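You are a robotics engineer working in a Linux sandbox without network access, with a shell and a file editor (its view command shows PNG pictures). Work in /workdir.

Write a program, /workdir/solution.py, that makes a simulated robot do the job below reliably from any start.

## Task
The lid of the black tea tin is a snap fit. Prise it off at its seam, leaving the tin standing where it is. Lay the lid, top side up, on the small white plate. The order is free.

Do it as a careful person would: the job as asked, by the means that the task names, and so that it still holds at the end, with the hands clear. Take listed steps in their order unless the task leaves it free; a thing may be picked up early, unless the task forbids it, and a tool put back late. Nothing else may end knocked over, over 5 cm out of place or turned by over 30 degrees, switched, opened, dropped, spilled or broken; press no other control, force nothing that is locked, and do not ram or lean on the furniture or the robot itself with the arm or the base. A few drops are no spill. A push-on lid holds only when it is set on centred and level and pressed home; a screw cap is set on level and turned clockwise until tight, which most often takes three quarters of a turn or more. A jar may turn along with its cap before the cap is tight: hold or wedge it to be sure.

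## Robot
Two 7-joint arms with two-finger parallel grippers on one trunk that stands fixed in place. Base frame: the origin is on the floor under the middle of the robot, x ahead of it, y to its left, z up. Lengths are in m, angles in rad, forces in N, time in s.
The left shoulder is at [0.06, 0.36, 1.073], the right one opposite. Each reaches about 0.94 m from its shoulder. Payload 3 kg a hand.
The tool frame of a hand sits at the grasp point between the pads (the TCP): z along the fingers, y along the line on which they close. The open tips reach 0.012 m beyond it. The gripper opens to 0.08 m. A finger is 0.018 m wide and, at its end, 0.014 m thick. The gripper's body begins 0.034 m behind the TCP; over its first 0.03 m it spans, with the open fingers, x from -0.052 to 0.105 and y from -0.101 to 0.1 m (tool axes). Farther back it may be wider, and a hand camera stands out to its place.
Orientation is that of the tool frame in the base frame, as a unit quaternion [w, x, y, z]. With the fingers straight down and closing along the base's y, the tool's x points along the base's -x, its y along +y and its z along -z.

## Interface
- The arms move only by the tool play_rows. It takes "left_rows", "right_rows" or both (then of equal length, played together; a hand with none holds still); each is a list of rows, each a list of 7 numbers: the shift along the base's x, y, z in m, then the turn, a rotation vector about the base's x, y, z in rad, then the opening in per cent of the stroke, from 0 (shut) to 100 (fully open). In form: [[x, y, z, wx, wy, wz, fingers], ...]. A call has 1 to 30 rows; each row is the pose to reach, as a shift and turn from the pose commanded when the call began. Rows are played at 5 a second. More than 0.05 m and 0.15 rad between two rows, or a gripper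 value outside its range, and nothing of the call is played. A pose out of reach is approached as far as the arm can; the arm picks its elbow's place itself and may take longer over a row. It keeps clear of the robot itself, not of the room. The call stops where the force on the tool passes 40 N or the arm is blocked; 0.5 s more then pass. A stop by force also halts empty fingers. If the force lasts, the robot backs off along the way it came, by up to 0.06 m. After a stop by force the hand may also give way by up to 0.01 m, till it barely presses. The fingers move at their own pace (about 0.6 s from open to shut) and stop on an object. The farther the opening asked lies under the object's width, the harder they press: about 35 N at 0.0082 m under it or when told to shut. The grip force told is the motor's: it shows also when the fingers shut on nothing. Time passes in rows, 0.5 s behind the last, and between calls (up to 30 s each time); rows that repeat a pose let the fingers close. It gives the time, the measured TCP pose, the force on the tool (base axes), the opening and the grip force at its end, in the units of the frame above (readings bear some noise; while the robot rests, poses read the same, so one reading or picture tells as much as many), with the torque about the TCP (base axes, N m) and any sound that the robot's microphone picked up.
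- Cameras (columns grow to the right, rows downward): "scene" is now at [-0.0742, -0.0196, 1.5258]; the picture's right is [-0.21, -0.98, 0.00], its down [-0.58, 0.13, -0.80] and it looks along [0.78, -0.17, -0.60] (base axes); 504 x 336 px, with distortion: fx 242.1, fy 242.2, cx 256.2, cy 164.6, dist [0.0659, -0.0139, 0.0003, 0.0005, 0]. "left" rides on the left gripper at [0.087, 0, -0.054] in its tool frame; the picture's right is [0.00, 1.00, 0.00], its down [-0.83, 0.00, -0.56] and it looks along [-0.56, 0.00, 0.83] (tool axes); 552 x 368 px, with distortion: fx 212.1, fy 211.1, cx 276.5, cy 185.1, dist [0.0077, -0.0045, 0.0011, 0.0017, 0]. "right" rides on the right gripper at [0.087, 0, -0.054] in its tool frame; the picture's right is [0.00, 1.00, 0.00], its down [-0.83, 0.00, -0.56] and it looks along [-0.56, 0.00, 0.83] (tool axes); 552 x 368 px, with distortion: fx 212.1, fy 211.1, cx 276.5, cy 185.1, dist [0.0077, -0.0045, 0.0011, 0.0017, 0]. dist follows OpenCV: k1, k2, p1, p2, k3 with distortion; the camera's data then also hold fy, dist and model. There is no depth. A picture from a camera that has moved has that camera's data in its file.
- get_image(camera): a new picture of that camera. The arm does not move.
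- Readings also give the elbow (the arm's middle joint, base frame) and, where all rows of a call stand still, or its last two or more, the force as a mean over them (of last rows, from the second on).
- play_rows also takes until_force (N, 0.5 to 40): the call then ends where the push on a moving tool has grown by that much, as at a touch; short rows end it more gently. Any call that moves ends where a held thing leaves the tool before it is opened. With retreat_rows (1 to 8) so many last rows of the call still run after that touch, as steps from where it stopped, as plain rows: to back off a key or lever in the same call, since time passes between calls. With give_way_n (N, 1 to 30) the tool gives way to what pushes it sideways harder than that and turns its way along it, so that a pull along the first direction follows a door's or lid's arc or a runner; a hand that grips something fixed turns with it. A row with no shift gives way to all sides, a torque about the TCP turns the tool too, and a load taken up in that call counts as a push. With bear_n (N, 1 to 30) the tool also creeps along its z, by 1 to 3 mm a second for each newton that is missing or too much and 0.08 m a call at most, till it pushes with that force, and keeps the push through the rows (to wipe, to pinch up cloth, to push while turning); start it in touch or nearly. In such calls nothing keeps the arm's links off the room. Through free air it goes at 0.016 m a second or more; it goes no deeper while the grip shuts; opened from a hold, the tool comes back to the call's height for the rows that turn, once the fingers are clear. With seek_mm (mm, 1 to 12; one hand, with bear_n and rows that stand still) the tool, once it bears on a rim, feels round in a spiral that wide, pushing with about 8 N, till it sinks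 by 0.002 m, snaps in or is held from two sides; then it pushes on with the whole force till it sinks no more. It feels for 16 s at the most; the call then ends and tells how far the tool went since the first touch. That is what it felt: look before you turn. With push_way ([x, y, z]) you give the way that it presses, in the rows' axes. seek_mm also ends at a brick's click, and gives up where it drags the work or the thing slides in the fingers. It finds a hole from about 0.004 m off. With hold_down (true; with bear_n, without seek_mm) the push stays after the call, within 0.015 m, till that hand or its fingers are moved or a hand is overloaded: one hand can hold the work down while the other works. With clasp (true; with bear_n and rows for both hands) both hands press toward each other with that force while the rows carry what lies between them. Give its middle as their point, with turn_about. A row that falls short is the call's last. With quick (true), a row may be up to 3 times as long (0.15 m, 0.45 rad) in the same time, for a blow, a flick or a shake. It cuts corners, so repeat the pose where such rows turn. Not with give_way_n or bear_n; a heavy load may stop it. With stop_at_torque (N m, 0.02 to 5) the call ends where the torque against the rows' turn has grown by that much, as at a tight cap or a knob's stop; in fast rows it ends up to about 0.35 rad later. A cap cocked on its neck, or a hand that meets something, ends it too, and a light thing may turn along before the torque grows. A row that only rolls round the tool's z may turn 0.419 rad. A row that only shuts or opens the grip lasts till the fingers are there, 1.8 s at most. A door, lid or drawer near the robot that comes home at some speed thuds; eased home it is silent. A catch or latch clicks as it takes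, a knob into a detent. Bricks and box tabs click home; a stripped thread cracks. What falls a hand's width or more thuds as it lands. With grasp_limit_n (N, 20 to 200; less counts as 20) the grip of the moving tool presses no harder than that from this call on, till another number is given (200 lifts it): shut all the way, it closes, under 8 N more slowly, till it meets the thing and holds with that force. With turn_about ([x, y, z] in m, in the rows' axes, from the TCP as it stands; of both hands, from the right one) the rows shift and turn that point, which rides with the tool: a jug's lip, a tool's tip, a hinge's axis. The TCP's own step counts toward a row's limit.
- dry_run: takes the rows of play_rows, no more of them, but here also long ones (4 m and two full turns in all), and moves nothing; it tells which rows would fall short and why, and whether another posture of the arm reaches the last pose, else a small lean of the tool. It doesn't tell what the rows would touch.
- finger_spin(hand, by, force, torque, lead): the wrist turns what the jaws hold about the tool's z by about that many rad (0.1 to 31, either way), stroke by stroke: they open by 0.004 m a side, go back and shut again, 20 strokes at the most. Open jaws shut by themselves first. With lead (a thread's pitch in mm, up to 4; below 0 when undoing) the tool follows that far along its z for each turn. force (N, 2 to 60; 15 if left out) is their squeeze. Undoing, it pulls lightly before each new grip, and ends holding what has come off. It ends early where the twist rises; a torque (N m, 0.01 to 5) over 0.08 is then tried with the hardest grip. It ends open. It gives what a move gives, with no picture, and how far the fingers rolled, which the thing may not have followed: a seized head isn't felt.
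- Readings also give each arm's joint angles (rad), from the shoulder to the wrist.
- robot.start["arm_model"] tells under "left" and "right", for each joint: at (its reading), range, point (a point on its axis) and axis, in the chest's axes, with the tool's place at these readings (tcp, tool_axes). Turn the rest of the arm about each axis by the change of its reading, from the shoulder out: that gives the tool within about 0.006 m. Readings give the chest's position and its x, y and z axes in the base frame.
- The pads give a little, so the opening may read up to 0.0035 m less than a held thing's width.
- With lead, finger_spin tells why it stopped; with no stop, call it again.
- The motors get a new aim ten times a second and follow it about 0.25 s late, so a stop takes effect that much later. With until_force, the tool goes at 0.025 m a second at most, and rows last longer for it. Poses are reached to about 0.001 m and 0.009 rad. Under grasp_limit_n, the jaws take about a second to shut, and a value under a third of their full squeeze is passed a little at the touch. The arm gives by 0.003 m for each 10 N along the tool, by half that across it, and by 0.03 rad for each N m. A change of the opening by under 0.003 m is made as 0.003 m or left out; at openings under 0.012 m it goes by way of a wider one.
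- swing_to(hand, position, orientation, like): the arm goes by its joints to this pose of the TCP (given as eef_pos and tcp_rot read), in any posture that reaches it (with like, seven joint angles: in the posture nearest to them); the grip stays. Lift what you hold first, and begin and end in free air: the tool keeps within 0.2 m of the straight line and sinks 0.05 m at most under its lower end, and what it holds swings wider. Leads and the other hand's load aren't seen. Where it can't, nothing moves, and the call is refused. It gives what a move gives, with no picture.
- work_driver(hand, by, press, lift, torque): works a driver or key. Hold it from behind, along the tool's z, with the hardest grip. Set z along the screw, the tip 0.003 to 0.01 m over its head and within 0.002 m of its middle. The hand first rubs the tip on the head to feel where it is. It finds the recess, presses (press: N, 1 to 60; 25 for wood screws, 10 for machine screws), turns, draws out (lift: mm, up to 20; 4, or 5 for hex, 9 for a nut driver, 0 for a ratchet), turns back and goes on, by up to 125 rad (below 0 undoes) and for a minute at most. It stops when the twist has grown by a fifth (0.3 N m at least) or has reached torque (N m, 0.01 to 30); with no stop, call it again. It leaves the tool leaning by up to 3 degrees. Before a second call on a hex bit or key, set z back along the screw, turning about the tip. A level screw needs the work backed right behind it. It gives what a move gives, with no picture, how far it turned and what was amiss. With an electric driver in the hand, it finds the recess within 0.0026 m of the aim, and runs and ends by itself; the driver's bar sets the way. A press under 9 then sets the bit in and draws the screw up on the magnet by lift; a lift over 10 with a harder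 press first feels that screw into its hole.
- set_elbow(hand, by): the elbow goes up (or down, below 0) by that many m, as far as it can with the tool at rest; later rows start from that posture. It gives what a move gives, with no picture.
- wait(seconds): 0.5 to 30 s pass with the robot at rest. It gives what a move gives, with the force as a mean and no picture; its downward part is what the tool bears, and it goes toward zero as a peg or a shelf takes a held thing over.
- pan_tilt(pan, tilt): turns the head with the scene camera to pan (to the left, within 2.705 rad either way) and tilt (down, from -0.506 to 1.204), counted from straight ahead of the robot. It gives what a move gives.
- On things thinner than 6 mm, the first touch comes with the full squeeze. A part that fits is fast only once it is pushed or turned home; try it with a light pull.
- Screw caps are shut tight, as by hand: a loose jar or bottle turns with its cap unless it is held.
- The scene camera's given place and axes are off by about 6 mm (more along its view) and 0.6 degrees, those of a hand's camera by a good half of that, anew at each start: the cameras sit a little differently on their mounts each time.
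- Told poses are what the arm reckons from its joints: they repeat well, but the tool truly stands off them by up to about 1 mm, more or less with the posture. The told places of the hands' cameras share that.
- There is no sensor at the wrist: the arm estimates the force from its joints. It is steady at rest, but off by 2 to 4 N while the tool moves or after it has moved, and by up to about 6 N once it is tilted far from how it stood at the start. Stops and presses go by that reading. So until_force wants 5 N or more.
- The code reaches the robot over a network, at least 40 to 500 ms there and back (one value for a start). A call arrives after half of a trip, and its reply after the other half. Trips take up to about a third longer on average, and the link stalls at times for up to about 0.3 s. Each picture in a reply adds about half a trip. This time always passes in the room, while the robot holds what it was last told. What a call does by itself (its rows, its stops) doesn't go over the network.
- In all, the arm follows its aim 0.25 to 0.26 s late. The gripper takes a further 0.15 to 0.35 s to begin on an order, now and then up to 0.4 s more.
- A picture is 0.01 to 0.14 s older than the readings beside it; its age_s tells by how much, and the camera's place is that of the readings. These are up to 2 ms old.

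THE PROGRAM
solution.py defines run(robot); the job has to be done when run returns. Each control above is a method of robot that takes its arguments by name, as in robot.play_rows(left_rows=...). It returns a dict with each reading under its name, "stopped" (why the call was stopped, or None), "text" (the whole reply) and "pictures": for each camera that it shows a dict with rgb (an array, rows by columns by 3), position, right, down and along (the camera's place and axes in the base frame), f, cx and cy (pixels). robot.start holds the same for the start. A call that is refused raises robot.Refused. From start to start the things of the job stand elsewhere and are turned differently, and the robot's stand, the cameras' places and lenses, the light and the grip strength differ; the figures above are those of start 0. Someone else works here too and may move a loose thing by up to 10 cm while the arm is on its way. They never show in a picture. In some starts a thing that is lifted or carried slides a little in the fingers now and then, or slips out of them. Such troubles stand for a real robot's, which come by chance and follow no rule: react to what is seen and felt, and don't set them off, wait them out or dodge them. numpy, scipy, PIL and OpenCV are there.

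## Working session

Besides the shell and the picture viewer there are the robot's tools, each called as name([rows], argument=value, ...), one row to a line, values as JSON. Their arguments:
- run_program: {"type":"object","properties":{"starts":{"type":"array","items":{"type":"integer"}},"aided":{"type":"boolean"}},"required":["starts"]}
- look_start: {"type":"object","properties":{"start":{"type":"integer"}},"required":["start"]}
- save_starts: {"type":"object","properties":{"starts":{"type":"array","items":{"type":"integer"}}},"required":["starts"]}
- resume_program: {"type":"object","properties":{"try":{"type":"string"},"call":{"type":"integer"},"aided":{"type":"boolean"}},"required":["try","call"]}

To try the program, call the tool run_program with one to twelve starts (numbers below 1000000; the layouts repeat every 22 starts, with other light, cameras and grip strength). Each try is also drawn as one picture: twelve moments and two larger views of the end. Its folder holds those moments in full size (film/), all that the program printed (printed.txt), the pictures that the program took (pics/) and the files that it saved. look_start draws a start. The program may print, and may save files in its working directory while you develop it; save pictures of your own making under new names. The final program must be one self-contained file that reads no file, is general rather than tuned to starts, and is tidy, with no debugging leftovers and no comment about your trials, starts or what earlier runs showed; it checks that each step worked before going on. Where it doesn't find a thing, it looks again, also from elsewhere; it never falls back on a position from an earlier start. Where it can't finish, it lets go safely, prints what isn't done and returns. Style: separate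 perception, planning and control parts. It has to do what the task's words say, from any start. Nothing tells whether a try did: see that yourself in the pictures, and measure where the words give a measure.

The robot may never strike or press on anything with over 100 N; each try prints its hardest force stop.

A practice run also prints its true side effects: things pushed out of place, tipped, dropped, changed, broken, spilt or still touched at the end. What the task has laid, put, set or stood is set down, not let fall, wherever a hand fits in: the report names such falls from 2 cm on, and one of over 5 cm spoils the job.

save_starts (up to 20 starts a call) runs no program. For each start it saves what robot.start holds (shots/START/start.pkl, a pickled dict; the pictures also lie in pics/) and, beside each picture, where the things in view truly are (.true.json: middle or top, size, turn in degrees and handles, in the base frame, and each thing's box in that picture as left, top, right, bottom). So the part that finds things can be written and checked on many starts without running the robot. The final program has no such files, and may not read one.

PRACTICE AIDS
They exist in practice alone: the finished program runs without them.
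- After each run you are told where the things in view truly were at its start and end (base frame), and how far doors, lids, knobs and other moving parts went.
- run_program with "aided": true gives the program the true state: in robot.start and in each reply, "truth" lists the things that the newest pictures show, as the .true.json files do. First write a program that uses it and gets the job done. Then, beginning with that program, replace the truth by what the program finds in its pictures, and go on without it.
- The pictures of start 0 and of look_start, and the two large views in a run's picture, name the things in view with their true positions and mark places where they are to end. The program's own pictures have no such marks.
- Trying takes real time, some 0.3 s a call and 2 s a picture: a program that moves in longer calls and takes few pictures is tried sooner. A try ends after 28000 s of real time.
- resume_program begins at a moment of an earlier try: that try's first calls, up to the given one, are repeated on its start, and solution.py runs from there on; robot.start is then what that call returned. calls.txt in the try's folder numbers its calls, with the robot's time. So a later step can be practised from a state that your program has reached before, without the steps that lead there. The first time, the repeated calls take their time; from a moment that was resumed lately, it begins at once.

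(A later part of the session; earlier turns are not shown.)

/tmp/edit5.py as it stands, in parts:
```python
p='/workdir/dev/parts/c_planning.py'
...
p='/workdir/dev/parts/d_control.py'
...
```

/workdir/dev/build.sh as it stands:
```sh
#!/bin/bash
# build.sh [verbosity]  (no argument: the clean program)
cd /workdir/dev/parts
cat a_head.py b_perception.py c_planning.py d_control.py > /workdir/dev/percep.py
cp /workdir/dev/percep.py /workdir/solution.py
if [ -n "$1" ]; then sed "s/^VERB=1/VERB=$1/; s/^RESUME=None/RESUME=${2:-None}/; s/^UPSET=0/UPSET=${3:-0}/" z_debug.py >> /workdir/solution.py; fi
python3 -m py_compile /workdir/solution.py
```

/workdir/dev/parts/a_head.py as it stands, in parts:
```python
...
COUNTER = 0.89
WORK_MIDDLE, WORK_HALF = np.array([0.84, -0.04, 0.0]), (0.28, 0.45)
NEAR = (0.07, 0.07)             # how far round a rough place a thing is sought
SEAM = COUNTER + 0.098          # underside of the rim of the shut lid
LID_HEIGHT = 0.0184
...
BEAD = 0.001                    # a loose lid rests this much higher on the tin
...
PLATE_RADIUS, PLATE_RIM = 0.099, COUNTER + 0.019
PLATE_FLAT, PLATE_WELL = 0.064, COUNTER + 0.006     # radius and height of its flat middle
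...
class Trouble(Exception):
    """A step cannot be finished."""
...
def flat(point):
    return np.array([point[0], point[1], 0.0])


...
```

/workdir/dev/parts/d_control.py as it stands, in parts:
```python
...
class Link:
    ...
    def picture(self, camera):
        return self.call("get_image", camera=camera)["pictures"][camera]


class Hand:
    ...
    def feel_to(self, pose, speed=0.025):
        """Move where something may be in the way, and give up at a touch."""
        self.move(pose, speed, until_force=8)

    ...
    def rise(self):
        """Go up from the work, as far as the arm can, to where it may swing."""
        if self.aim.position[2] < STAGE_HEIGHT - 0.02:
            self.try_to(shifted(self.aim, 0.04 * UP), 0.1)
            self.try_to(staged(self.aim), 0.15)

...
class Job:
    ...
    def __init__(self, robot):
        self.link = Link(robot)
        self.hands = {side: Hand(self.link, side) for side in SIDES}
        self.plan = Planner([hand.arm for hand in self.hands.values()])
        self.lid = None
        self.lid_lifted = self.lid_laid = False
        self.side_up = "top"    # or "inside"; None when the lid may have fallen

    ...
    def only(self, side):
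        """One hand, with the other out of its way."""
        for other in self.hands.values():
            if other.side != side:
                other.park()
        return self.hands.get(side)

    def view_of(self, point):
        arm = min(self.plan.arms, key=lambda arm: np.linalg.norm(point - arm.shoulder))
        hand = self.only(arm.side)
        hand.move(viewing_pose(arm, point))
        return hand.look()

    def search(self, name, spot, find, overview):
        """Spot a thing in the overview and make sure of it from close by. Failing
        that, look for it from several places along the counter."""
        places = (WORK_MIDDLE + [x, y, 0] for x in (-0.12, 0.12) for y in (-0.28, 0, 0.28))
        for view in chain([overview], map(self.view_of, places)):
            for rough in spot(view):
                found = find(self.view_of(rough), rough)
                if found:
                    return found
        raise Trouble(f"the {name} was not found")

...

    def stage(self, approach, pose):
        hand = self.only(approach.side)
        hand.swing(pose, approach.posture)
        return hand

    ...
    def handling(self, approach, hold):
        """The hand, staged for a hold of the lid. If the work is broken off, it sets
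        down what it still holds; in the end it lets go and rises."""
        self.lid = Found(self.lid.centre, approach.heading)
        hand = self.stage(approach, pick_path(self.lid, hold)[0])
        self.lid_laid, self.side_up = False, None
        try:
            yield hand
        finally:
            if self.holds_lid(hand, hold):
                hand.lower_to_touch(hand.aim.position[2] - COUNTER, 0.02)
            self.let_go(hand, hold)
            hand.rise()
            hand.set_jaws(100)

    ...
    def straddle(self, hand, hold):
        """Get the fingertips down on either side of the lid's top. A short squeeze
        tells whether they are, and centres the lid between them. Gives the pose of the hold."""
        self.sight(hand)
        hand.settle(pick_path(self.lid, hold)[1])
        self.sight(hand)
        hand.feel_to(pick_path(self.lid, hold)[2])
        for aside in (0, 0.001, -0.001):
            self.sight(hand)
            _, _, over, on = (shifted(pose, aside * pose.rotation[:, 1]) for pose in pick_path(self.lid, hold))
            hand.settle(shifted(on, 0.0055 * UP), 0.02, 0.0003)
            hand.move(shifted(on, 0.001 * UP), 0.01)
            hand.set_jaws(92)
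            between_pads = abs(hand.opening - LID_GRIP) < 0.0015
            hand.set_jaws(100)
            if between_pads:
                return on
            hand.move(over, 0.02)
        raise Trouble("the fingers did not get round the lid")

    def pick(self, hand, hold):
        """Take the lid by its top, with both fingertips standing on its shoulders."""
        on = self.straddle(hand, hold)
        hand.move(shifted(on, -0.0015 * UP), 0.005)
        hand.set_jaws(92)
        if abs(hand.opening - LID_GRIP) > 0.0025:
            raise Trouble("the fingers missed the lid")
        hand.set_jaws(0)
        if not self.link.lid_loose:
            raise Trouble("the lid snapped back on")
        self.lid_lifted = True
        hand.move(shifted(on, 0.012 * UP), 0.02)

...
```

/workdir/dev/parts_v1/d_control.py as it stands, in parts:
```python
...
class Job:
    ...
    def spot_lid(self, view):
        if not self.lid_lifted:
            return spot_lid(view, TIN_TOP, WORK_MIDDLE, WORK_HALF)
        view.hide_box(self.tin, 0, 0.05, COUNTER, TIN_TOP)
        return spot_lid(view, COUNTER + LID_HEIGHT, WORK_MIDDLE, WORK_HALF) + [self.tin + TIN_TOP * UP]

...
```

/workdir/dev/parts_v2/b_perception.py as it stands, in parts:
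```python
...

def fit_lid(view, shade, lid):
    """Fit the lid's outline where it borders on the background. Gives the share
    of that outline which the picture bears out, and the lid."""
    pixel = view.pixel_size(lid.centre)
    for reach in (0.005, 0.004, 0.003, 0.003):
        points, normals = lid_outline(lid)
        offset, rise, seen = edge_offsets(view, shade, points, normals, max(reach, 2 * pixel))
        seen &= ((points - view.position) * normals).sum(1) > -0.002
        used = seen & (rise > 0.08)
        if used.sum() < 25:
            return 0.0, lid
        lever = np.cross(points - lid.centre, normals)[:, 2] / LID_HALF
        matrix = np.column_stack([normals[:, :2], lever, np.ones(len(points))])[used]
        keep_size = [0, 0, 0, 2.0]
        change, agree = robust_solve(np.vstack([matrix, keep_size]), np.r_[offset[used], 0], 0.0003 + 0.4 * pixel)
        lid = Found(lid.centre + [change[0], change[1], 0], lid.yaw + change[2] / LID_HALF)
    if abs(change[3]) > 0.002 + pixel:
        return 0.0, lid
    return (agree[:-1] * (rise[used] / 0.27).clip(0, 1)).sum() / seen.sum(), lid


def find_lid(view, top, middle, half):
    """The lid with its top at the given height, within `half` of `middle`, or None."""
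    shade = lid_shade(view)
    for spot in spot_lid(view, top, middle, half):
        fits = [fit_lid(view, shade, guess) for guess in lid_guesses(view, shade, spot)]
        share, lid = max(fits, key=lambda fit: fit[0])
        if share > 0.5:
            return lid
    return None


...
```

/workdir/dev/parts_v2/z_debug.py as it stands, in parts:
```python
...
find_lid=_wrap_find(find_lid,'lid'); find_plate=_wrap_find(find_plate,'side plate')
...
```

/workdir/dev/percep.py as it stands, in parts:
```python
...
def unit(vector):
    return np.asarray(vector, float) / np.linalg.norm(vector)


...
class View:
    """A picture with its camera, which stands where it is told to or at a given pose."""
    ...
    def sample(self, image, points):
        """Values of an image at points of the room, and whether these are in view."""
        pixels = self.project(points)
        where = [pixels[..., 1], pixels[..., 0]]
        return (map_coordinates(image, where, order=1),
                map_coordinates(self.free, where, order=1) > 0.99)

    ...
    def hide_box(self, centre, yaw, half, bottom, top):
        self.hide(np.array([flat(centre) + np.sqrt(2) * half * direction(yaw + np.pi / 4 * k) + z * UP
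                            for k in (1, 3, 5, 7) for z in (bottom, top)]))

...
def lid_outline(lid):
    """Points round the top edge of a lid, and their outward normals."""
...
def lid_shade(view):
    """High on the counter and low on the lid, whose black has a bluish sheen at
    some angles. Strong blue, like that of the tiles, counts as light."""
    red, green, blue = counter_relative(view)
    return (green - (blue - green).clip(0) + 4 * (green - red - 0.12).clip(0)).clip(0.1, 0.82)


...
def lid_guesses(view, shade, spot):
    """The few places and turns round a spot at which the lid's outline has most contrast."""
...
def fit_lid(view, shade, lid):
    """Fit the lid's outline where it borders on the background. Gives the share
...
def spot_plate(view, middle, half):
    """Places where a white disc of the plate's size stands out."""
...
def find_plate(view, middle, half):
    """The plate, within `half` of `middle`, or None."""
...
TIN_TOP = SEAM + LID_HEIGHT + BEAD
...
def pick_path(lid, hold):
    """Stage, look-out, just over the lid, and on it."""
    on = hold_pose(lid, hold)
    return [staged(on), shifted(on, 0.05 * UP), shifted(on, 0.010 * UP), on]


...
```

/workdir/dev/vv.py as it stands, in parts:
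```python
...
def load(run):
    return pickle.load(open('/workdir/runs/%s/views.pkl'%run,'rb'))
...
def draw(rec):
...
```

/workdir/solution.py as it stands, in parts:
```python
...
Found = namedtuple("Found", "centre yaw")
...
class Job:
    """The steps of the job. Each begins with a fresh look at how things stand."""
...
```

```bash
cd /workdir; python3 - <<'E'
def sub(path, old, new):
    s=open(path).read(); assert s.count(old)==1,(path,old,s.count(old)); open(path,'w').write(s.replace(old,new))
D='dev/parts/d_control.py'
s=open(D).read()
a=s.index('    def search(self, name, spot'); b=s.index('    def stage(self, approach, pose)')
s=s[:a]+'''    def search(self, spot, find, overview):
        """Spot a thing in the overview and make sure of it from close by. Failing
        that, look for it from several places along the counter. Gives it, or None."""
        places = (WORK_MIDDLE + [x, y, 0] for x in (-0.12, 0.12) for y in (-0.28, 0, 0.28))
        for view in chain([View(overview)], map(self.view_of, places)):
            for rough in spot(view):
                found = find(self.view_of(rough), rough)
                if found:
                    return found
        return None

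    def search_plate(self, overview):
        return self.search(lambda view: spot_plate(view, WORK_MIDDLE, WORK_HALF),
                           lambda view, rough: find_plate(view, rough, NEAR), overview)

    def search_on_tin(self, overview):
        top = TIN_TOP if self.link.lid_loose else TIN_TOP - BEAD
        return self.search(lambda view: spot_lid(view, top, WORK_MIDDLE, WORK_HALF),
                           lambda view, rough: find_lid(view, top, rough, NEAR), overview)

    def search_off_tin(self, overview):
        def spot(view):
            view.hide_box(self.plan.tin, 0, 0.05, COUNTER, TIN_TOP)
            return spot_lid(view, COUNTER + LID_HEIGHT, WORK_MIDDLE, WORK_HALF)

        def find(view, rough):
            view.hide_box(self.plan.tin, 0, 0.05, COUNTER, TIN_TOP)
            lid = find_lid(view, COUNTER + LID_HEIGHT, rough, NEAR)
            if lid and np.linalg.norm(flat(lid.centre - self.plan.plate)) < PLATE_RADIUS:
                return find_lid(view, PLATE_WELL + LID_HEIGHT, lid.centre, NEAR) or lid
            return lid

        return self.search(spot, find, overview)

    def survey(self):
        """Find plate and lid. The open tin looks much like its lid, so a lid that
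        has been handled is sought everywhere else first."""
        self.only(None)
        overview = self.link.picture("scene")
        plate = self.search_plate(overview)
        if not plate:
            raise Trouble("the plate was not found")
        self.plan.plate = plate.centre
        may_be_off = self.lid_handled and self.link.lid_loose
        self.lid = (may_be_off and self.search_off_tin(overview)) or self.search_on_tin(overview)
        if not self.lid:
            raise Trouble("the lid was not found")
        if self.lid.centre[2] > SEAM:
            self.plan.tin, self.side_up = flat(self.lid.centre), "top"

'''+s[b:]
open(D,'w').write(s)
sub(D,'self.lid_lifted = self.lid_laid = False','self.lid_handled = self.lid_laid = False')
sub(D,'        self.lid_lifted = True\n','')
sub(D,'        self.lid_laid, self.side_up = False, None\n','        self.lid_handled, self.lid_laid, self.side_up = True, False, None\n')
sub('dev/parts/z_debug.py','self.lid_lifted','self.lid_handled')
E
grep -n "lid_lifted\|likely_lids\|lid_near" dev/parts/*.py; dev/build.sh 2
```

```text
(no output)
```

```bash
cd /workdir; dev/build.sh 2; cat >> solution.py <<'E'

_sv=Job.survey; _K=[0]
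def _fs(self):
    _sv(self); _K[0]+=1
    if _K[0]==1:
        self.lid=Found(self.lid.centre+[-0.03,0.06,0],self.lid.yaw); self.plan.tin=flat(self.lid.centre)
    if _K[0]==3:
        self.lid=Found(self.lid.centre+[0.02,-0.05,0],self.lid.yaw); self.plan.tin=flat(self.lid.centre)
    if _K[0]==4:
        self.plan.plate=self.plan.plate+[-0.05,0.07,0]
Job.survey=_fs
E
```

```text
(no output)
```

run_program(starts=[49,50,52,55], aided=true)

```text
start 49: the program ran to its end; ended at 213 s after 124 calls; force stops 0; side effects: none; picture: runs/050_start49/film.png
truly, at the start (base frame, m): tea tin middle [0.727, -0.117, 0.946], turned 135.0 degrees; lid middle [0.727, -0.117, 0.997], turned 135.0 degrees; side plate middle [0.789, 0.239, 0.9], turned -178.0 degrees; table spoon middle [0.706, -0.352, 0.895], turned -90.0 degrees; gas range oven dial middle [0.555, 0.447, 0.803], turned to 0.0 degrees (shut 0.0, open 260.0)
truly, at the end (base frame, m): tea tin middle [0.727, -0.118, 0.946], turned 134.0 degrees; lid middle [0.727, -0.118, 0.998], turned 136.0 degrees; side plate middle [0.789, 0.239, 0.9], turned -178.0 degrees
truly, parts that move: gas range oven dial turns from 0 (shut) to 260 (open) degrees: 0 at the start, 0 to 0 on the way, 0 at the end; pot cabinet drawer slides from 0 (shut) to 390 (open) mm: 0 at the start, 0 to 0 on the way, 0 at the end
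Not done: the lid is not laid on the plate; no hand reaches the lid where it lies.
troubles 8

start 50: the program ran to its end; ended at 298 s after 155 calls; force stops 0; side effects: none; picture: runs/050_start50/film.png
truly, at the start (base frame, m): tea tin middle [0.81, -0.063, 0.946], turned 23.0 degrees; lid middle [0.81, -0.063, 0.997], turned 23.0 degrees; side plate middle [0.688, 0.249, 0.9], turned 93.0 degrees; table spoon middle [0.802, -0.196, 0.895], turned -90.0 degrees; pot cabinet drawer middle [0.762, -0.118, 0.762], slid to 0.0 (shut 0.0, open 0.39)
truly, at the end (base frame, m): tea tin middle [0.81, -0.063, 0.946], turned 23.0 degrees; lid middle [0.811, -0.063, 0.998], turned 21.0 degrees; side plate middle [0.688, 0.249, 0.9], turned 93.0 degrees
truly, parts that move: pot cabinet drawer slides from 0 (shut) to 390 (open) mm: 0 at the start, 0 to 0 on the way, 0 at the end
Not done: the lid is not laid on the plate; no hand reaches the lid where it lies.
troubles 8

start 52: the program ran to its end; ended at 346 s after 169 calls; force stops 0; side effects: none; picture: runs/050_start52/film.png
truly, at the start (base frame, m): tea tin middle [0.817, -0.173, 0.946], turned -123.0 degrees; lid middle [0.817, -0.173, 0.997], turned -123.0 degrees; side plate middle [0.944, 0.137, 0.9], turned -72.0 degrees; table spoon middle [0.802, -0.304, 0.895], turned -90.0 degrees
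truly, at the end (base frame, m): tea tin middle [0.818, -0.173, 0.946], turned -121.0 degrees; lid middle [0.819, -0.174, 0.998], turned -120.0 degrees; side plate middle [0.944, 0.137, 0.9], turned -72.0 degrees
truly, parts that move: pot cabinet drawer slides from 0 (shut) to 390 (open) mm: 0 at the start, 0 to 0 on the way, 0 at the end
Not done: the lid is not laid on the plate; the lid is no longer where it was seen.
troubles 6

start 55: the program ran to its end; ended at 201 s after 100 calls; force stops 0; side effects: none; picture: runs/050_start55/film.png
truly, at the start (base frame, m): tea tin middle [0.723, -0.128, 0.946], turned 149.0 degrees; lid middle [0.723, -0.128, 0.997], turned 149.0 degrees; side plate middle [0.689, 0.185, 0.9], turned -47.0 degrees
truly, at the end (base frame, m): tea tin middle [0.723, -0.129, 0.946], turned 150.0 degrees; lid middle [0.723, -0.129, 0.998], turned 148.0 degrees; side plate middle [0.689, 0.185, 0.9], turned -47.0 degrees
truly, parts that move: pot cabinet drawer slides from 0 (shut) to 390 (open) mm: 0 at the start, 0 to 0 on the way, 0 at the end
Not done: the lid is not laid on the plate; no hand reaches the lid where it lies.
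troubles 8
```

```bash
cd /workdir; for s in 49 52 55; do echo == $s; grep -E "stage|!!|find" runs/050_start$s/log.txt | head -34 | cut -c1-130; done
```

```text
== 49
  #5 v0 find side plate camz 1.28: err -2.3 -1.4
  #8 v1 find lid camz 1.27: err -2.5 0.5 yaw -0.4
#8 stage prise right heading 45 pitch -0 side_up top t15 lid(727 -117 988-1006 y135 t0)
  #10 v2 find lid camz 1.28: err -2.0 0.2 yaw 0.5
  #10 !! Trouble ('the lid is no longer where it was seen',)
  #15 v3 find side plate camz 1.28: err -2.4 -1.2
  #18 v4 find lid camz 1.27: err -2.9 0.5 yaw 0.2
#18 stage prise right heading 45 pitch -0 side_up top t34 lid(727 -117 988-1006 y135 t0)
  #20 v5 find lid camz 1.29: err 0.2 0.2 yaw 0.5
  #22 v6 find lid camz 1.13: err -0.6 -0.6 yaw -0.4
  #24 v7 find lid camz 1.06: err -1.8 -0.7 yaw 0.0
  #43 v8 find side plate camz 1.28: err -2.3 -0.6
  #46 v9 find lid camz 1.27: err -4.0 0.4 yaw -0.2
#46 stage carry left heading -44 pitch 63 side_up top t78 lid(727 -118 989-1007 y136 t0)
  #49 v10 find lid camz 1.29: err 1.6 -1.2 yaw -0.2
  #49 !! Trouble ('the lid is no longer where it was seen',)
  #53 v11 find side plate camz 1.28: err -2.4 -0.5
  #56 v12 find lid camz 1.27: none
  #60 v13 find lid camz 1.27: none
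  #64 v14 find lid camz 1.27: err 62.7 10.7 yaw 0.4
  #64 !! Trouble ('no hand reaches the lid where it lies',)
  #68 v15 find side plate camz 1.28: err -2.2 -0.5
  #71 v16 find lid camz 1.27: none
  #75 v17 find lid camz 1.27: none
  #79 v18 find lid camz 1.27: err 60.5 12.3 yaw 1.1
  #79 !! Trouble ('no hand reaches the lid where it lies',)
  #83 v19 find side plate camz 1.28: err -2.9 -0.8
  #86 v20 find lid camz 1.27: none
  #90 v21 find lid camz 1.27: none
  #94 v22 find lid camz 1.27: err 64.3 9.2 yaw 0.4
  #94 !! Trouble ('no hand reaches the lid where it lies',)
  #98 v23 find side plate camz 1.28: err -2.3 -0.5
  #101 v24 find lid camz 1.27: none
  #105 v25 find lid camz 1.27: none
== 52
  #5 v0 find side plate camz 1.27: err -0.9 -2.5
  #8 v1 find lid camz 1.27: err -100.0 33.2 yaw 1.4
#8 stage prise right heading 58 pitch -0 side_up top t18 lid(817 -173 988-1006 y-123 t0)
  #10 v2 find lid camz 1.28: none
  #10 !! Trouble ('the lid is no longer where it was seen',)
  #15 v3 find side plate camz 1.27: err -0.4 -2.4
  #18 v4 find lid camz 1.27: err -101.1 33.2 yaw 2.2
#18 stage prise right heading 59 pitch -0 side_up top t40 lid(817 -173 988-1006 y-123 t0)
  #20 v5 find lid camz 1.28: none
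  #20 !! Trouble ('the lid is no longer where it was seen',)
  #25 v6 find side plate camz 1.27: err -2.8 -2.8
  #28 v7 find lid camz 1.27: err -103.1 33.0 yaw 1.8
#28 stage prise right heading 59 pitch -0 side_up top t62 lid(817 -173 988-1006 y-123 t0)
  #30 v8 find lid camz 1.28: err 1.8 1.9 yaw 0.3
  #30 !! Trouble ('the lid is no longer where it was seen',)
  #35 v9 find side plate camz 1.27: err -1.1 -2.9
  #38 v10 find lid camz 1.27: none
  #40 v11 find lid camz 1.27: err -5.9 0.7 yaw 0.6
#40 stage prise right heading 58 pitch -0 side_up top t85 lid(817 -173 988-1006 y-123 t0)
  #42 v12 find lid camz 1.28: err 1.7 0.7 yaw 0.3
  #47 v13 find lid camz 1.13: err 0.7 0.6 yaw 0.4
  #51 v14 find lid camz 1.06: err 0.0 0.2 yaw 0.2
  #70 v15 find side plate camz 1.27: err -0.5 -3.1
  #73 v16 find lid camz 1.27: err -104.3 32.1 yaw -0.9
#73 stage carry left heading -31 pitch 46 side_up top t143 lid(819 -174 989-1007 y-120 t0)
  #76 v17 find lid camz 1.30: none
  #76 !! Trouble ('the lid is no longer where it was seen',)
  #80 v18 find side plate camz 1.27: err -0.5 -2.9
  #83 v19 find lid camz 1.27: none
  #87 v20 find lid camz 1.27: none
  #91 v21 find lid camz 1.27: none
  #97 v22 find lid camz 1.27: none
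  #101 v23 find lid camz 1.27: none
  #104 v24 find lid camz 1.27: none
== 55
  #5 v0 find side plate camz 1.27: err 0.8 -0.2
  #8 v1 find lid camz 1.28: err -3.9 -1.5 yaw 0.2
#8 stage prise right heading 59 pitch -0 side_up top t16 lid(723 -128 988-1006 y149 t0)
  #10 v2 find lid camz 1.29: err -1.7 -1.2 yaw -0.5
  #10 !! Trouble ('the lid is no longer where it was seen',)
  #15 v3 find side plate camz 1.27: err 0.9 -0.6
  #18 v4 find lid camz 1.28: err -3.6 -1.6 yaw -0.0
#18 stage prise right heading 59 pitch -0 side_up top t35 lid(723 -128 988-1006 y149 t0)
  #20 v5 find lid camz 1.29: err -1.8 -1.1 yaw 0.2
  #22 v6 find lid camz 1.13: err -1.4 -1.2 yaw 0.3
  #24 v7 find lid camz 1.06: err -2.2 -2.9 yaw -0.6
  #43 v8 find side plate camz 1.27: err 1.0 -0.6
  #46 v9 find lid camz 1.27: err -5.2 -1.5 yaw 0.4
#46 stage carry left heading -32 pitch 55 side_up top t82 lid(723 -129 989-1007 y148 t0)
  #49 v10 find lid camz 1.29: err 0.6 0.3 yaw -0.4
  #49 !! Trouble ('the lid is no longer where it was seen',)
  #53 v11 find side plate camz 1.27: err 1.3 -0.4
  #56 v12 find lid camz 1.28: err 57.6 6.4 yaw -0.3
  #56 !! Trouble ('no hand reaches the lid where it lies',)
  #60 v13 find side plate camz 1.27: err 0.1 -1.2
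  #63 v14 find lid camz 1.28: err 58.4 7.1 yaw -0.2
  #63 !! Trouble ('no hand reaches the lid where it lies',)
  #67 v15 find side plate camz 1.27: err -0.7 -0.8
  #70 v16 find lid camz 1.28: err 60.4 7.3 yaw -0.1
  #70 !! Trouble ('no hand reaches the lid where it lies',)
  #74 v17 find side plate camz 1.27: err 0.5 -1.0
  #77 v18 find lid camz 1.27: err 59.2 6.7 yaw -0.7
  #77 !! Trouble ('no hand reaches the lid where it lies',)
  #81 v19 find side plate camz 1.27: err 0.7 -0.9
  #84 v20 find lid camz 1.27: err 56.1 5.2 yaw -0.2
  #84 !! Trouble ('no hand reaches the lid where it lies',)
  #88 v21 find side plate camz 1.27: err 0.7 -0.9
  #91 v22 find lid camz 1.28: none
  #95 v23 find lid camz 1.27: none
```

```bash
cd /workdir; cat dev/vv.py; cat dev/ds.py; cat dev/t14.py; OMP_NUM_THREADS=1 python3 dev/vv.py 050_start52:1,11 050_start55:12 050_start49:14
```

```text
import sys,pickle,numpy as np,cv2
sys.path.insert(0,'/workdir/dev')
import percep as P
def load(run):
    return pickle.load(open('/workdir/runs/%s/views.pkl'%run,'rb'))
def view(rec):
    name,pic,pos,axes,free,a,t,r=rec
    v=P.View(pic); v.position=pos; v.axes=axes; v.free=free.astype(np.float32); return v
def draw(rec):
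    name,pic,pos,axes,free,a,t,r=rec
    v=view(rec); im=np.ascontiguousarray(pic['rgb'][...,::-1]).astype(np.uint8).copy()
    im[~free]=im[~free]//2+np.array([0,0,60],np.uint8)
    im=cv2.resize(im,None,fx=2,fy=2,interpolation=cv2.INTER_CUBIC)
    def pts(p,c):
        for u in v.project(p): cv2.circle(im,(int(u[0]*2+1),int(u[1]*2+1)),1,c,-1)
    if name=='lid':
        if t: pts(P.lid_outline(P.Found(np.array([*t['centre'][:2],t['foot_top_z'][1]]),np.radians(t['yaw'])))[0][::2],(0,255,0))
        if r: pts(P.lid_outline(P.Found(*r))[0][1::2],(0,0,255))
    else:
        ring=np.array([P.direction(a) for a in np.arange(0,6.28,.1)])*P.PLATE_RADIUS
        if t: pts(np.array([*t['centre'][:2],P.PLATE_RIM])+ring[::2],(0,255,0))
        if r: pts(r[0]+ring[1::2],(0,0,255))
    return im
if __name__=='__main__':
    ims=[]
    for spec in sys.argv[1:]:
        run,idx=spec.split(':'); V=load(run)
        for i in idx.split(','):
            im=draw(V[int(i)]); im=cv2.resize(im,(828,552),interpolation=cv2.INTER_AREA); cv2.putText(im,'%s v%s %s'%(run,i,V[int(i)][0]),(5,18),0,.6,(0,255,255),2); ims.append(im)
    if len(ims)%2 and len(ims)>1: ims.append(ims[0]*0)
    cv2.imwrite('/workdir/pics/vv.png',np.vstack([np.hstack(ims[i:i+2]) for i in range(0,len(ims),2)]))
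"""dataset of logged views, deduplicated"""
import sys,pickle,glob,os,numpy as np
sys.path.insert(0,'/workdir/dev')
def build(pattern,out):
    D=[]
    for f in sorted(sum([glob.glob('/workdir/runs/%s/views.pkl'%p) for p in pattern],[])):
        run=f.split('/')[-2]; seen={}
        for i,rec in enumerate(pickle.load(open(f,'rb'))):
            name,pic,pos,axes,free,a,t,r=rec[:8]
            if not t: continue
            key=(name,tuple(np.round(pos/.02)),tuple(np.round(axes[:,2]/.1)),tuple(np.round(np.array(t['centre'])/.01)),round(a[0],3) if name=='lid' else 0)
            seen[key]=seen.get(key,0)+1
            if seen[key]<=1: D.append((run,i,rec))
    pickle.dump(D,open(out,'wb')); print(len(D),sum(d[2][0]=='lid' for d in D))
if __name__=='__main__': build(sys.argv[1:],'/workdir/dev/ds.pkl')
import sys,pickle,numpy as np,time
sys.path.insert(0,'/workdir/dev')
import percep as P, vv
from multiprocessing import Pool
D=[d for d in pickle.load(open('/workdir/dev/ds.pkl','rb')) if d[2][0]=='lid']
def one(d):
    run,i,rec=d; name,pic,pos,axes,free,a,t,r=rec[:8]; v=vv.view(rec)
    c=np.array([*t['centre'][:2],t['foot_top_z'][1]])
    if 3<t['tilt']<177 or abs(a[0]-c[2])>.004 or np.linalg.norm((a[1]-c)[:2])>.06: return None
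    t0=time.time(); f=P.find_lid(v,*a); dt=time.time()-t0
    e=None if f is None else (f.centre-c)[:2]*1000
    lat=None if f is None else abs(e@P.unit(axes[:2,0]))
    return run,i,float(pos[2]-c[2]),None if f is None else float(np.linalg.norm(e)),lat,None if f is None else abs(np.degrees(P.wrap(f.yaw-np.radians(t['yaw']),np.pi/2))),dt,None if f is None else f.centre
if __name__=='__main__':
    with Pool(2) as p: R=[r for r in p.map(one,D) if r]
    pickle.dump(R,open('/tmp/R_%s.pkl'%sys.argv[1],'wb'))
    print(len(R),'time %.2f'%np.mean([r[6] for r in R]),'none',[(r[0][:3]+r[0][9:],r[1]) for r in R if r[3] is None])
    for lo,hi in((0,.2),(.2,1)):
        G=[r for r in R if lo<r[2]<hi and r[3] is not None]
        print(lo,len(G),*[np.round(np.percentile([r[k] for r in G],[50,90,99,100]),1) for k in (3,4,5)])
```

View /workdir/pics/vv.png

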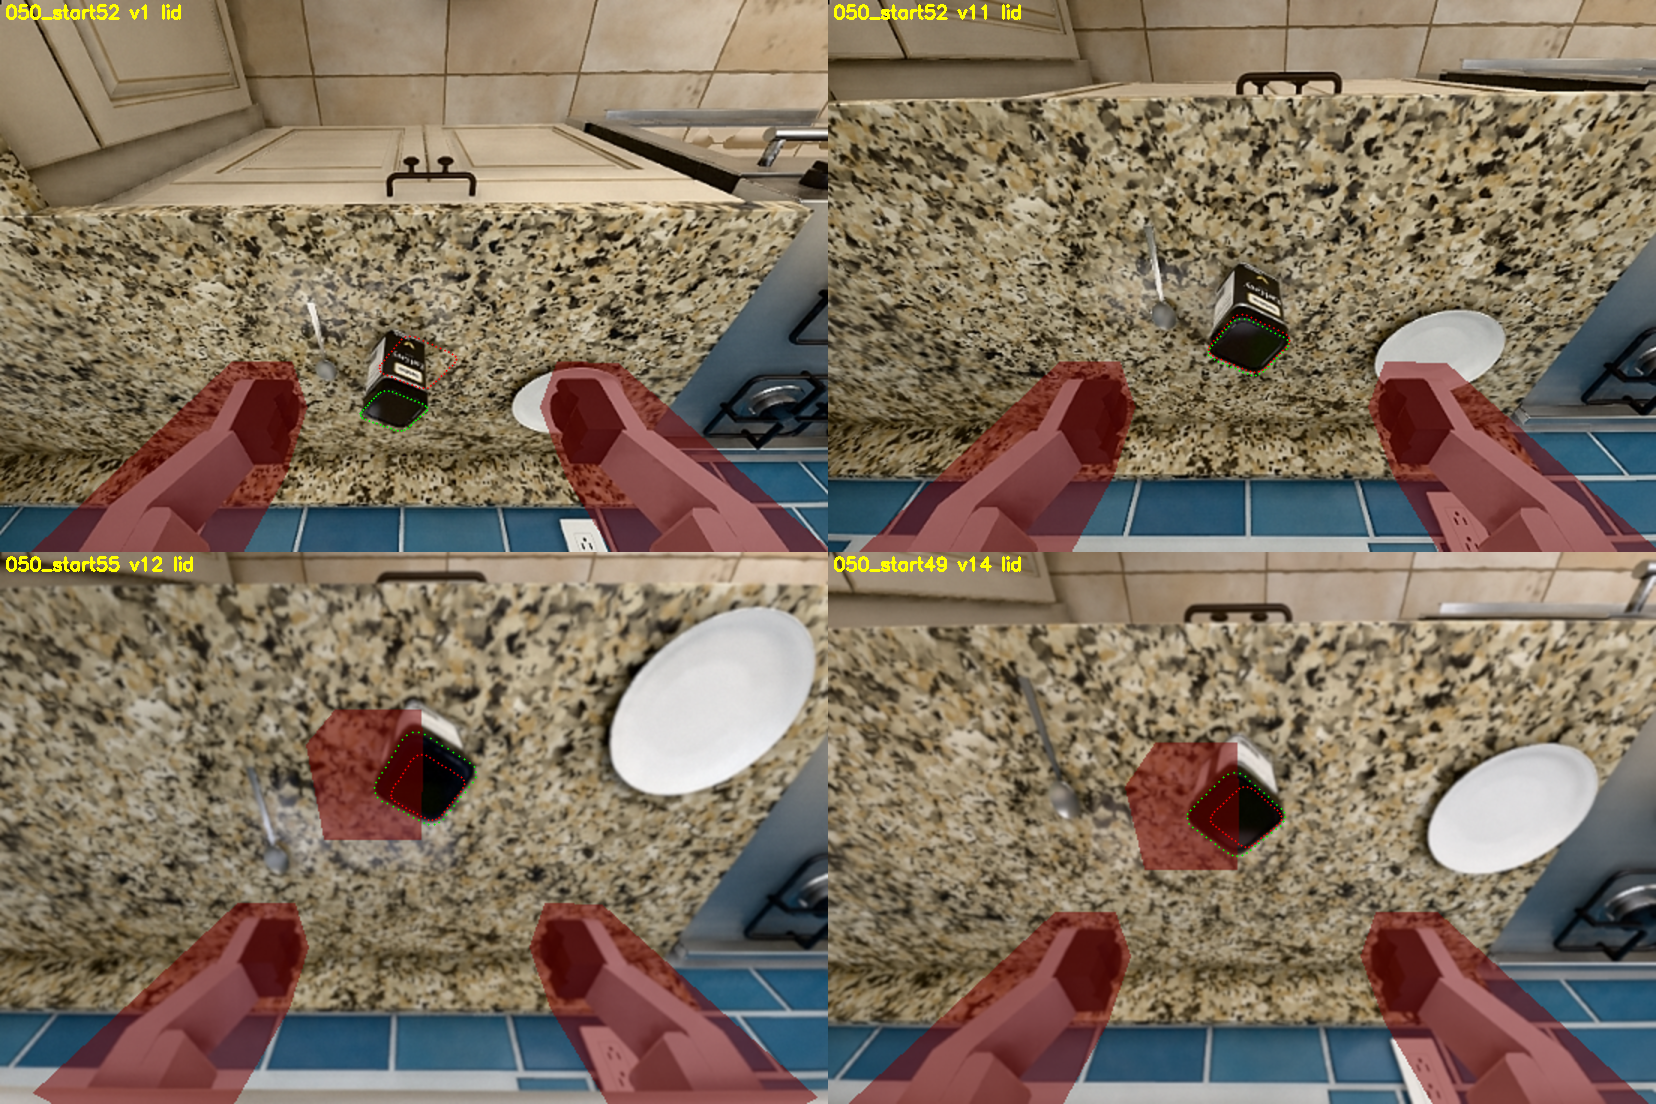

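```bash
cd /workdir/dev; nproc; OMP_NUM_THREADS=1 python3 ds.py '03*' '04*' '05*'; cat > t21.py <<'E'
import sys,pickle,numpy as np
sys.path.insert(0,'/workdir/dev')
import percep as P, vv
from multiprocessing import Pool
D=[d for d in pickle.load(open('/workdir/dev/ds.pkl','rb')) if d[2][0]=='lid']
def inner(v,sh,lid):
    pts=P.lid_outline(lid)[0]
    pts=np.vstack([lid.centre+k*(pts-lid.centre) for k in (.3,.55,.7,.85)])
    val,seen=v.sample(sh,pts); val=val[seen]
    return (val.mean(),(val>0.55).mean(),seen.mean()) if len(val) else (1,1,0)
def one(d):
    run,i,rec=d; name,pic,pos,axes,free,a,t,r=rec[:8]; v=vv.view(rec)
    c=np.array([*t['centre'][:2],t['foot_top_z'][1]]); sh=P.lid_shade(v); out=[]
    flat_=not 3<t['tilt']<177
    right_h=abs(a[0]-c[2])<.012
    spots=P.spot_lid(v,a[0],a[1],(0.2,0.2))
    if pos[2]>1.2 and c[2]>0.99 and right_h:
        to=P.unit(P.flat(pos-c)); spots+= [np.r_[(c+k*to)[:2],a[0]] for k in (0.04,0.07,0.1)]
    for s in spots:
        share,lid=max((P.fit_lid(v,sh,g) for g in P.lid_guesses(v,sh,s)),key=lambda f:f[0])
        err=np.linalg.norm((lid.centre-c)[:2])
        if share>0.3: out.append((run,i,float(pos[2]-c[2]),share,err,*inner(v,sh,lid),flat_,right_h,t['tilt'],c[2]))
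    return out
if __name__=='__main__':
    with Pool(2) as p: R=sum(p.map(one,D),[])
    pickle.dump(R,open('/tmp/R21.pkl','wb'))
E
time OMP_NUM_THREADS=1 python3 t21.py; python3 - <<'E'
import pickle,numpy as np
R=pickle.load(open('/tmp/R21.pkl','rb'))
T=[r for r in R if r[4]<0.015 and r[9]]; F=[r for r in R if r[4]>0.025]
for nm,G in (('true on tin',[r for r in T if r[11]>.99]),('true low flat',[r for r in T if r[11]<.99 and r[8]]),('true tilted',[r for r in T if not r[8]]),('false',F)):
    print(nm,len(G))
    for k,l in((3,'share'),(5,'mean'),(6,'light'),(7,'seen')): print('  ',l,np.round(np.percentile([r[k] for r in G],[0,1,5,25,50,75,95,99,100]),2))
print([(r[0],r[1],*np.round(r[2:8],2)) for r in sorted(F,key=lambda r:-r[3])[:25]].__repr__().replace('np.float64','').replace('), (\'',')\n(\''))
E
```

```text
2
1121 977
true on tin 854
   share [0.3  0.37 0.58 0.85 0.91 0.96 0.99 1.   1.  ]
   mean [0.1  0.1  0.1  0.1  0.11 0.17 0.3  0.36 0.41]
   light [0.   0.   0.   0.   0.   0.   0.03 0.14 0.28]
   seen [0.76 1.   1.   1.   1.   1.   1.   1.   1.  ]
true low flat 237
   share [0.59 0.64 0.72 0.85 0.98 1.   1.   1.   1.  ]
   mean [0.1  0.1  0.1  0.1  0.1  0.11 0.17 0.22 0.34]
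   light [0.   0.   0.   0.   0.   0.   0.   0.04 0.28]
   seen [1. 1. 1. 1. 1. 1. 1. 1. 1.]
true tilted 4
   share [0.76 0.76 0.77 0.85 0.91 0.96 0.99 1.   1.  ]
   mean [0.1  0.1  0.1  0.1  0.1  0.11 0.14 0.14 0.14]
   light [0. 0. 0. 0. 0. 0. 0. 0. 0.]
   seen [1. 1. 1. 1. 1. 1. 1. 1. 1.]
false 360
   share [0.3  0.3  0.31 0.35 0.43 0.56 0.88 0.97 0.98]
   mean [0.1  0.1  0.14 0.22 0.38 0.61 0.74 0.79 0.81]
   light [0.   0.   0.   0.02 0.3  0.65 0.9  0.94 1.  ]
   seen [0.13 0.19 0.39 1.   1.   1.   1.   1.   1.  ]
[('031_start5', 58, (0.52), (0.98), (0.03), (0.19), (0.0), (1.0))
('031_start14', 19, (0.6), (0.98), (0.03), (0.14), (0.0), (1.0))
('031_start5', 86, (0.52), (0.98), (0.03), (0.2), (0.0), (1.0))
('031_start12', 62, (0.36), (0.98), (0.36), (0.28), (0.03), (1.0))
('050_start50', 14, (0.26), (0.97), (0.09), (0.1), (0.0), (0.73))
('050_start55', 24, (0.27), (0.97), (0.07), (0.1), (0.0), (0.59))
('031_start5', 65, (0.52), (0.96), (0.03), (0.19), (0.0), (1.0))
('031_start5', 93, (0.52), (0.96), (0.03), (0.19), (0.0), (1.0))
('031_start3', 20, (0.36), (0.95), (0.35), (0.32), (0.0), (1.0))
('031_start12', 60, (0.6), (0.94), (0.03), (0.14), (0.0), (1.0))
('031_start8', 34, (0.36), (0.93), (0.29), (0.28), (0.01), (1.0))
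('031_start5', 2, (0.52), (0.93), (0.03), (0.21), (0.0), (1.0))
('050_start55', 12, (0.27), (0.93), (0.06), (0.1), (0.0), (0.6))
('049_start36', 7, (0.27), (0.93), (0.21), (0.23), (0.0), (0.89))
('050_start49', 22, (0.26), (0.92), (0.07), (0.11), (0.0), (0.51))
('030_start1', 20, (0.36), (0.92), (0.28), (0.33), (0.05), (1.0))
('031_start5', 9, (0.52), (0.89), (0.03), (0.23), (0.0), (1.0))
('031_start5', 95, (0.27), (0.88), (0.2), (0.25), (0.0), (0.9))
('031_start5', 67, (0.27), (0.88), (0.19), (0.23), (0.0), (0.92))
('031_start14', 9, (0.5), (0.88), (0.04), (0.14), (0.0), (1.0))
('031_start14', 9, (0.5), (0.88), (0.04), (0.14), (0.0), (1.0))
('031_start14', 9, (0.5), (0.88), (0.04), (0.14), (0.0), (1.0))
('030_start2', 21, (0.61), (0.87), (0.2), (0.39), (0.12), (1.0))
('031_start5', 16, (0.52), (0.86), (0.03), (0.22), (0.0), (1.0))
('031_start5', 11, (0.27), (0.85), (0.19), (0.24), (0.0), (0.93))]
real	1m4.958s
user	2m1.724s
sys	0m3.707s
```

```bash
cd /workdir/dev; sed -i 's/t\[.tilt.\],c\[2\]))/t["tilt"],c[2],lid))/' t21.py; OMP_NUM_THREADS=1 python3 t21.py; cat > t22.py <<'E'
import sys,pickle,numpy as np,cv2
import percep as P, vv
R=pickle.load(open('/tmp/R21.pkl','rb'))
F=[r for r in R if r[4]>0.045 and r[2]<0.45 and r[3]>0.5 and not r[0].startswith('050') and r[6]<0.15]
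print(len(F)); seen=set(); ims=[]
for r in sorted(F,key=lambda r:-r[3]):
    k=(r[0],round(r[4],1))
    if k in seen: continue
    seen.add(k); rec=list(vv.load(r[0])[r[1]]); rec[7]=tuple(r[12])
    im=cv2.resize(vv.draw(rec),(552,368),interpolation=cv2.INTER_AREA)
    cv2.putText(im,'%s v%d s%.2f m%.2f l%.2f %.2f %.2f %.2f'%(r[0],r[1],r[3],r[5],r[6],*r[12].centre),(5,18),0,.55,(0,255,255),2); ims.append(im)
print(len(ims)); ims=(ims+[ims[0]*0]*9)[:9]
cv2.imwrite('/workdir/pics/vv.png',np.vstack([np.hstack(ims[i:i+3]) for i in range(0,9,3)]))
E
python3 t22.py
```

```text
34
26
```

View /workdir/pics/vv.png

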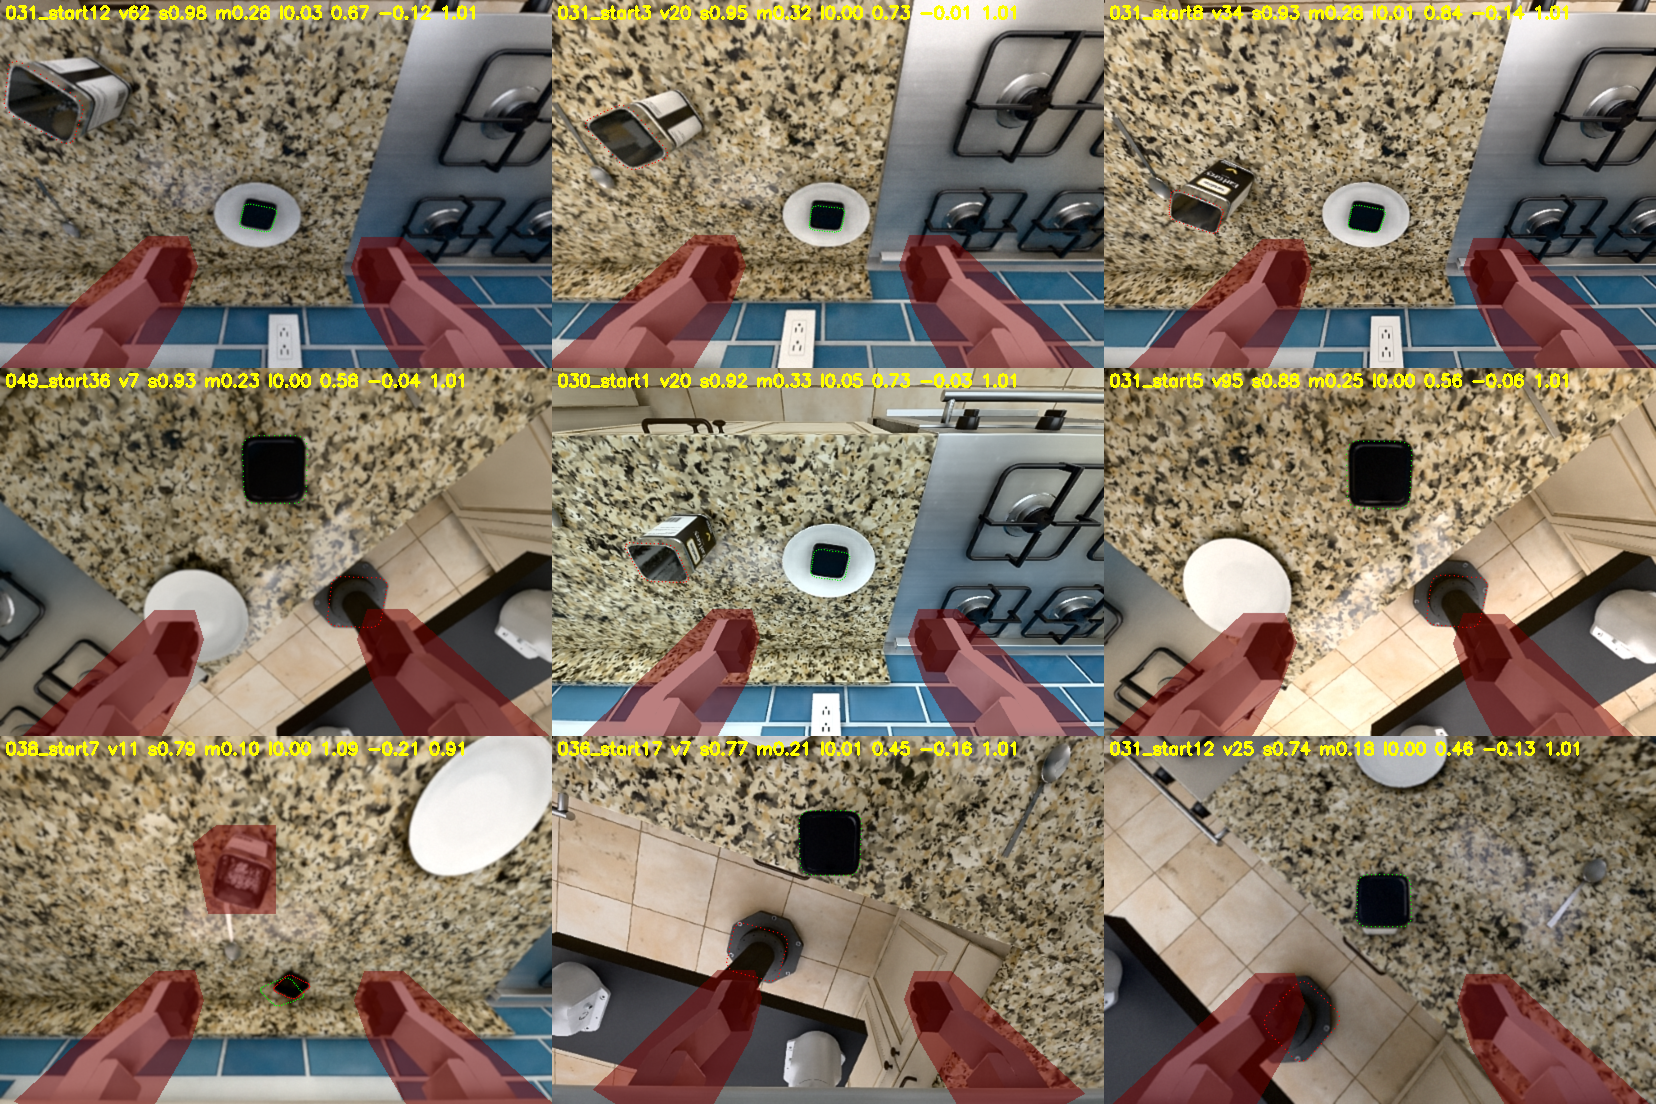

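```bash
cd /workdir; cd dev; OMP_NUM_THREADS=1 python3 t14.py before; cd ..; python3 - <<'E'
def sub(path, old, new):
    s=open(path).read(); assert s.count(old)==1,(path,old,s.count(old)); open(path,'w').write(s.replace(old,new))
B='dev/parts/b_perception.py'; D='dev/parts/d_control.py'
sub(B,'''def fit_lid(view, shade, lid):
    """Fit the lid's outline where it borders on the background. Gives the share
    of that outline which the picture bears out, and the lid."""
''','''def dark_share(view, shade, lid):
    """How much of what is in view inside a lid's outline is dark."""
    spokes = lid_outline(lid)[0] - lid.centre
    values, seen = view.sample(shade, lid.centre + np.multiply.outer([0.3, 0.55, 0.7, 0.85], spokes))
    return (seen & (values < 0.55)).sum() / max(1, seen.sum())


def fit_lid(view, shade, lid):
    """Fit the lid's outline where it borders on the background. Gives how well
    the picture bears it out, from 0 to 1, and the lid."""
''')
sub(B,'''    return (agree[:-1] * (rise[used] / 0.27).clip(0, 1)).sum() / seen.sum(), lid
''','''    outline_share = (agree[:-1] * (rise[used] / 0.27).clip(0, 1)).sum() / seen.sum()
    return outline_share * dark_share(view, shade, lid), lid
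''')
sub(B,'''    for spot in spot_lid(view, top, middle, half):
        fits = [fit_lid(view, shade, guess) for guess in lid_guesses(view, shade, spot)]
        share, lid = max(fits, key=lambda fit: fit[0])
        if share > 0.5:
            return lid
    return None
''','''    fits = [fit_lid(view, shade, guess)
            for spot in spot_lid(view, top, middle, half) for guess in lid_guesses(view, shade, spot)]
    share, lid = max(fits, key=lambda fit: fit[0], default=(0.0, None))
    return lid if share > 0.5 else None
''')
sub(D,'        self.lid_handled, self.lid_laid, self.side_up = True, False, None\n','        self.lid_laid, self.side_up = False, None\n')
sub(D,'''        hand.feel_to(pick_path(self.lid, hold)[2])
''','''        self.lid_handled = True
        hand.feel_to(pick_path(self.lid, hold)[2])
''')
E
dev/build.sh; cd dev;  OMP_NUM_THREADS=1 python3 t14.py after; OMP_NUM_THREADS=1 python3 t21.py;  python3 - <<'E'
import pickle,numpy as np,percep
R=pickle.load(open('/tmp/R21.pkl','rb'))
T=[r for r in R if r[4]<0.015 and r[9]]; F=[r for r in R if 0.025<r[4]<0.15 and r[2]<0.45 and r[9]]
for nm,G in (('true on tin',[r for r in T if r[11]>.99]),('true low flat',[r for r in T if r[11]<.99 and r[8]]),('false',F)):
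    print(nm,len(G),np.round(np.percentile([r[3] for r in G],[0,1,5,25,50,75,95,99,100]),2))
for r in sorted(F,key=lambda r:-r[3])[:14]: print(r[0],r[1],np.round(r[2:8],2))
E
```

```text
750 time 0.06 none []
0 339 [1.6 3.1 5.5 7.8] [0.5 1.7 2.2 2.5] [0.3 0.7 1.1 1.4]
0.2 411 [ 2.4  5.8 13.9 28.1] [ 0.9  2.3  4.6 17.3] [0.4 1.3 2.5 5. ]
750 time 0.07 none [('04827', 37)]
0 338 [1.6 3.1 5.3 7.8] [0.5 1.7 2.2 2.5] [0.3 0.7 1.1 1.4]
0.2 411 [ 2.4  5.8 13.9 28.1] [ 0.9  2.3  4.6 17.3] [0.4 1.3 2.5 5. ]
true on tin 848 [0.31 0.37 0.59 0.85 0.91 0.96 0.99 1.   1.  ]
true low flat 237 [0.49 0.63 0.72 0.85 0.97 1.   1.   1.   1.  ]
false 29 [0.3  0.3  0.3  0.32 0.35 0.37 0.52 0.6  0.6 ]
048_start27 4 [0.18 0.6  0.12 0.2  0.04 0.96]
031_start11 19 [0.14 0.58 0.11 0.35 0.31 0.87]
030_start16 10 [0.27 0.44 0.04 0.14 0.02 1.  ]
041_start20 2 [0.28 0.4  0.03 0.25 0.19 1.  ]
030_start16 10 [0.27 0.39 0.12 0.48 0.43 1.  ]
049_start43 2 [0.28 0.39 0.03 0.23 0.14 1.  ]
049_start45 6 [0.26 0.38 0.03 0.24 0.09 1.  ]
031_start13 4 [0.28 0.37 0.03 0.21 0.12 1.  ]
049_start47 2 [0.28 0.37 0.03 0.26 0.17 1.  ]
049_start45 1 [0.27 0.37 0.03 0.26 0.13 1.  ]
049_start42 2 [0.28 0.37 0.03 0.26 0.19 1.  ]
031_start11 32 [0.28 0.36 0.03 0.25 0.18 1.  ]
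050_start52 17 [0.29 0.36 0.03 0.23 0.16 1.  ]
038_start7 2 [0.28 0.35 0.03 0.25 0.17 1.  ]
```

```bash
cd /workdir/dev; cat > t23.py <<'E'
import sys,pickle,numpy as np,cv2
import percep as P, vv
R=pickle.load(open('/tmp/R21.pkl','rb'))
T=[r for r in R if r[4]<0.015 and r[9]]
best={}
for r in T:
    k=(r[0],r[1])
    if k not in best or r[3]>best[k][3]: best[k]=r
L=sorted(best.values(),key=lambda r:r[3])[:9]; ims=[]
for r in L:
    rec=list(vv.load(r[0])[r[1]]); rec[7]=tuple(r[12])
    im=cv2.resize(vv.draw(rec),(552,368),interpolation=cv2.INTER_AREA)
    cv2.putText(im,'%s v%d s%.2f m%.2f l%.2f e%.1f'%(r[0],r[1],r[3],r[5],r[6],r[4]*1000),(5,18),0,.55,(0,255,255),2); ims.append(im)
print(np.round(np.percentile([r[3] for r in best.values()],[0,.5,1,2,5,25]),2))
cv2.imwrite('/workdir/pics/vv.png',np.vstack([np.hstack(ims[i:i+3]) for i in range(0,9,3)]))
E
python3 t23.py
```

```text
[0.31 0.5  0.58 0.64 0.7  0.86]
```

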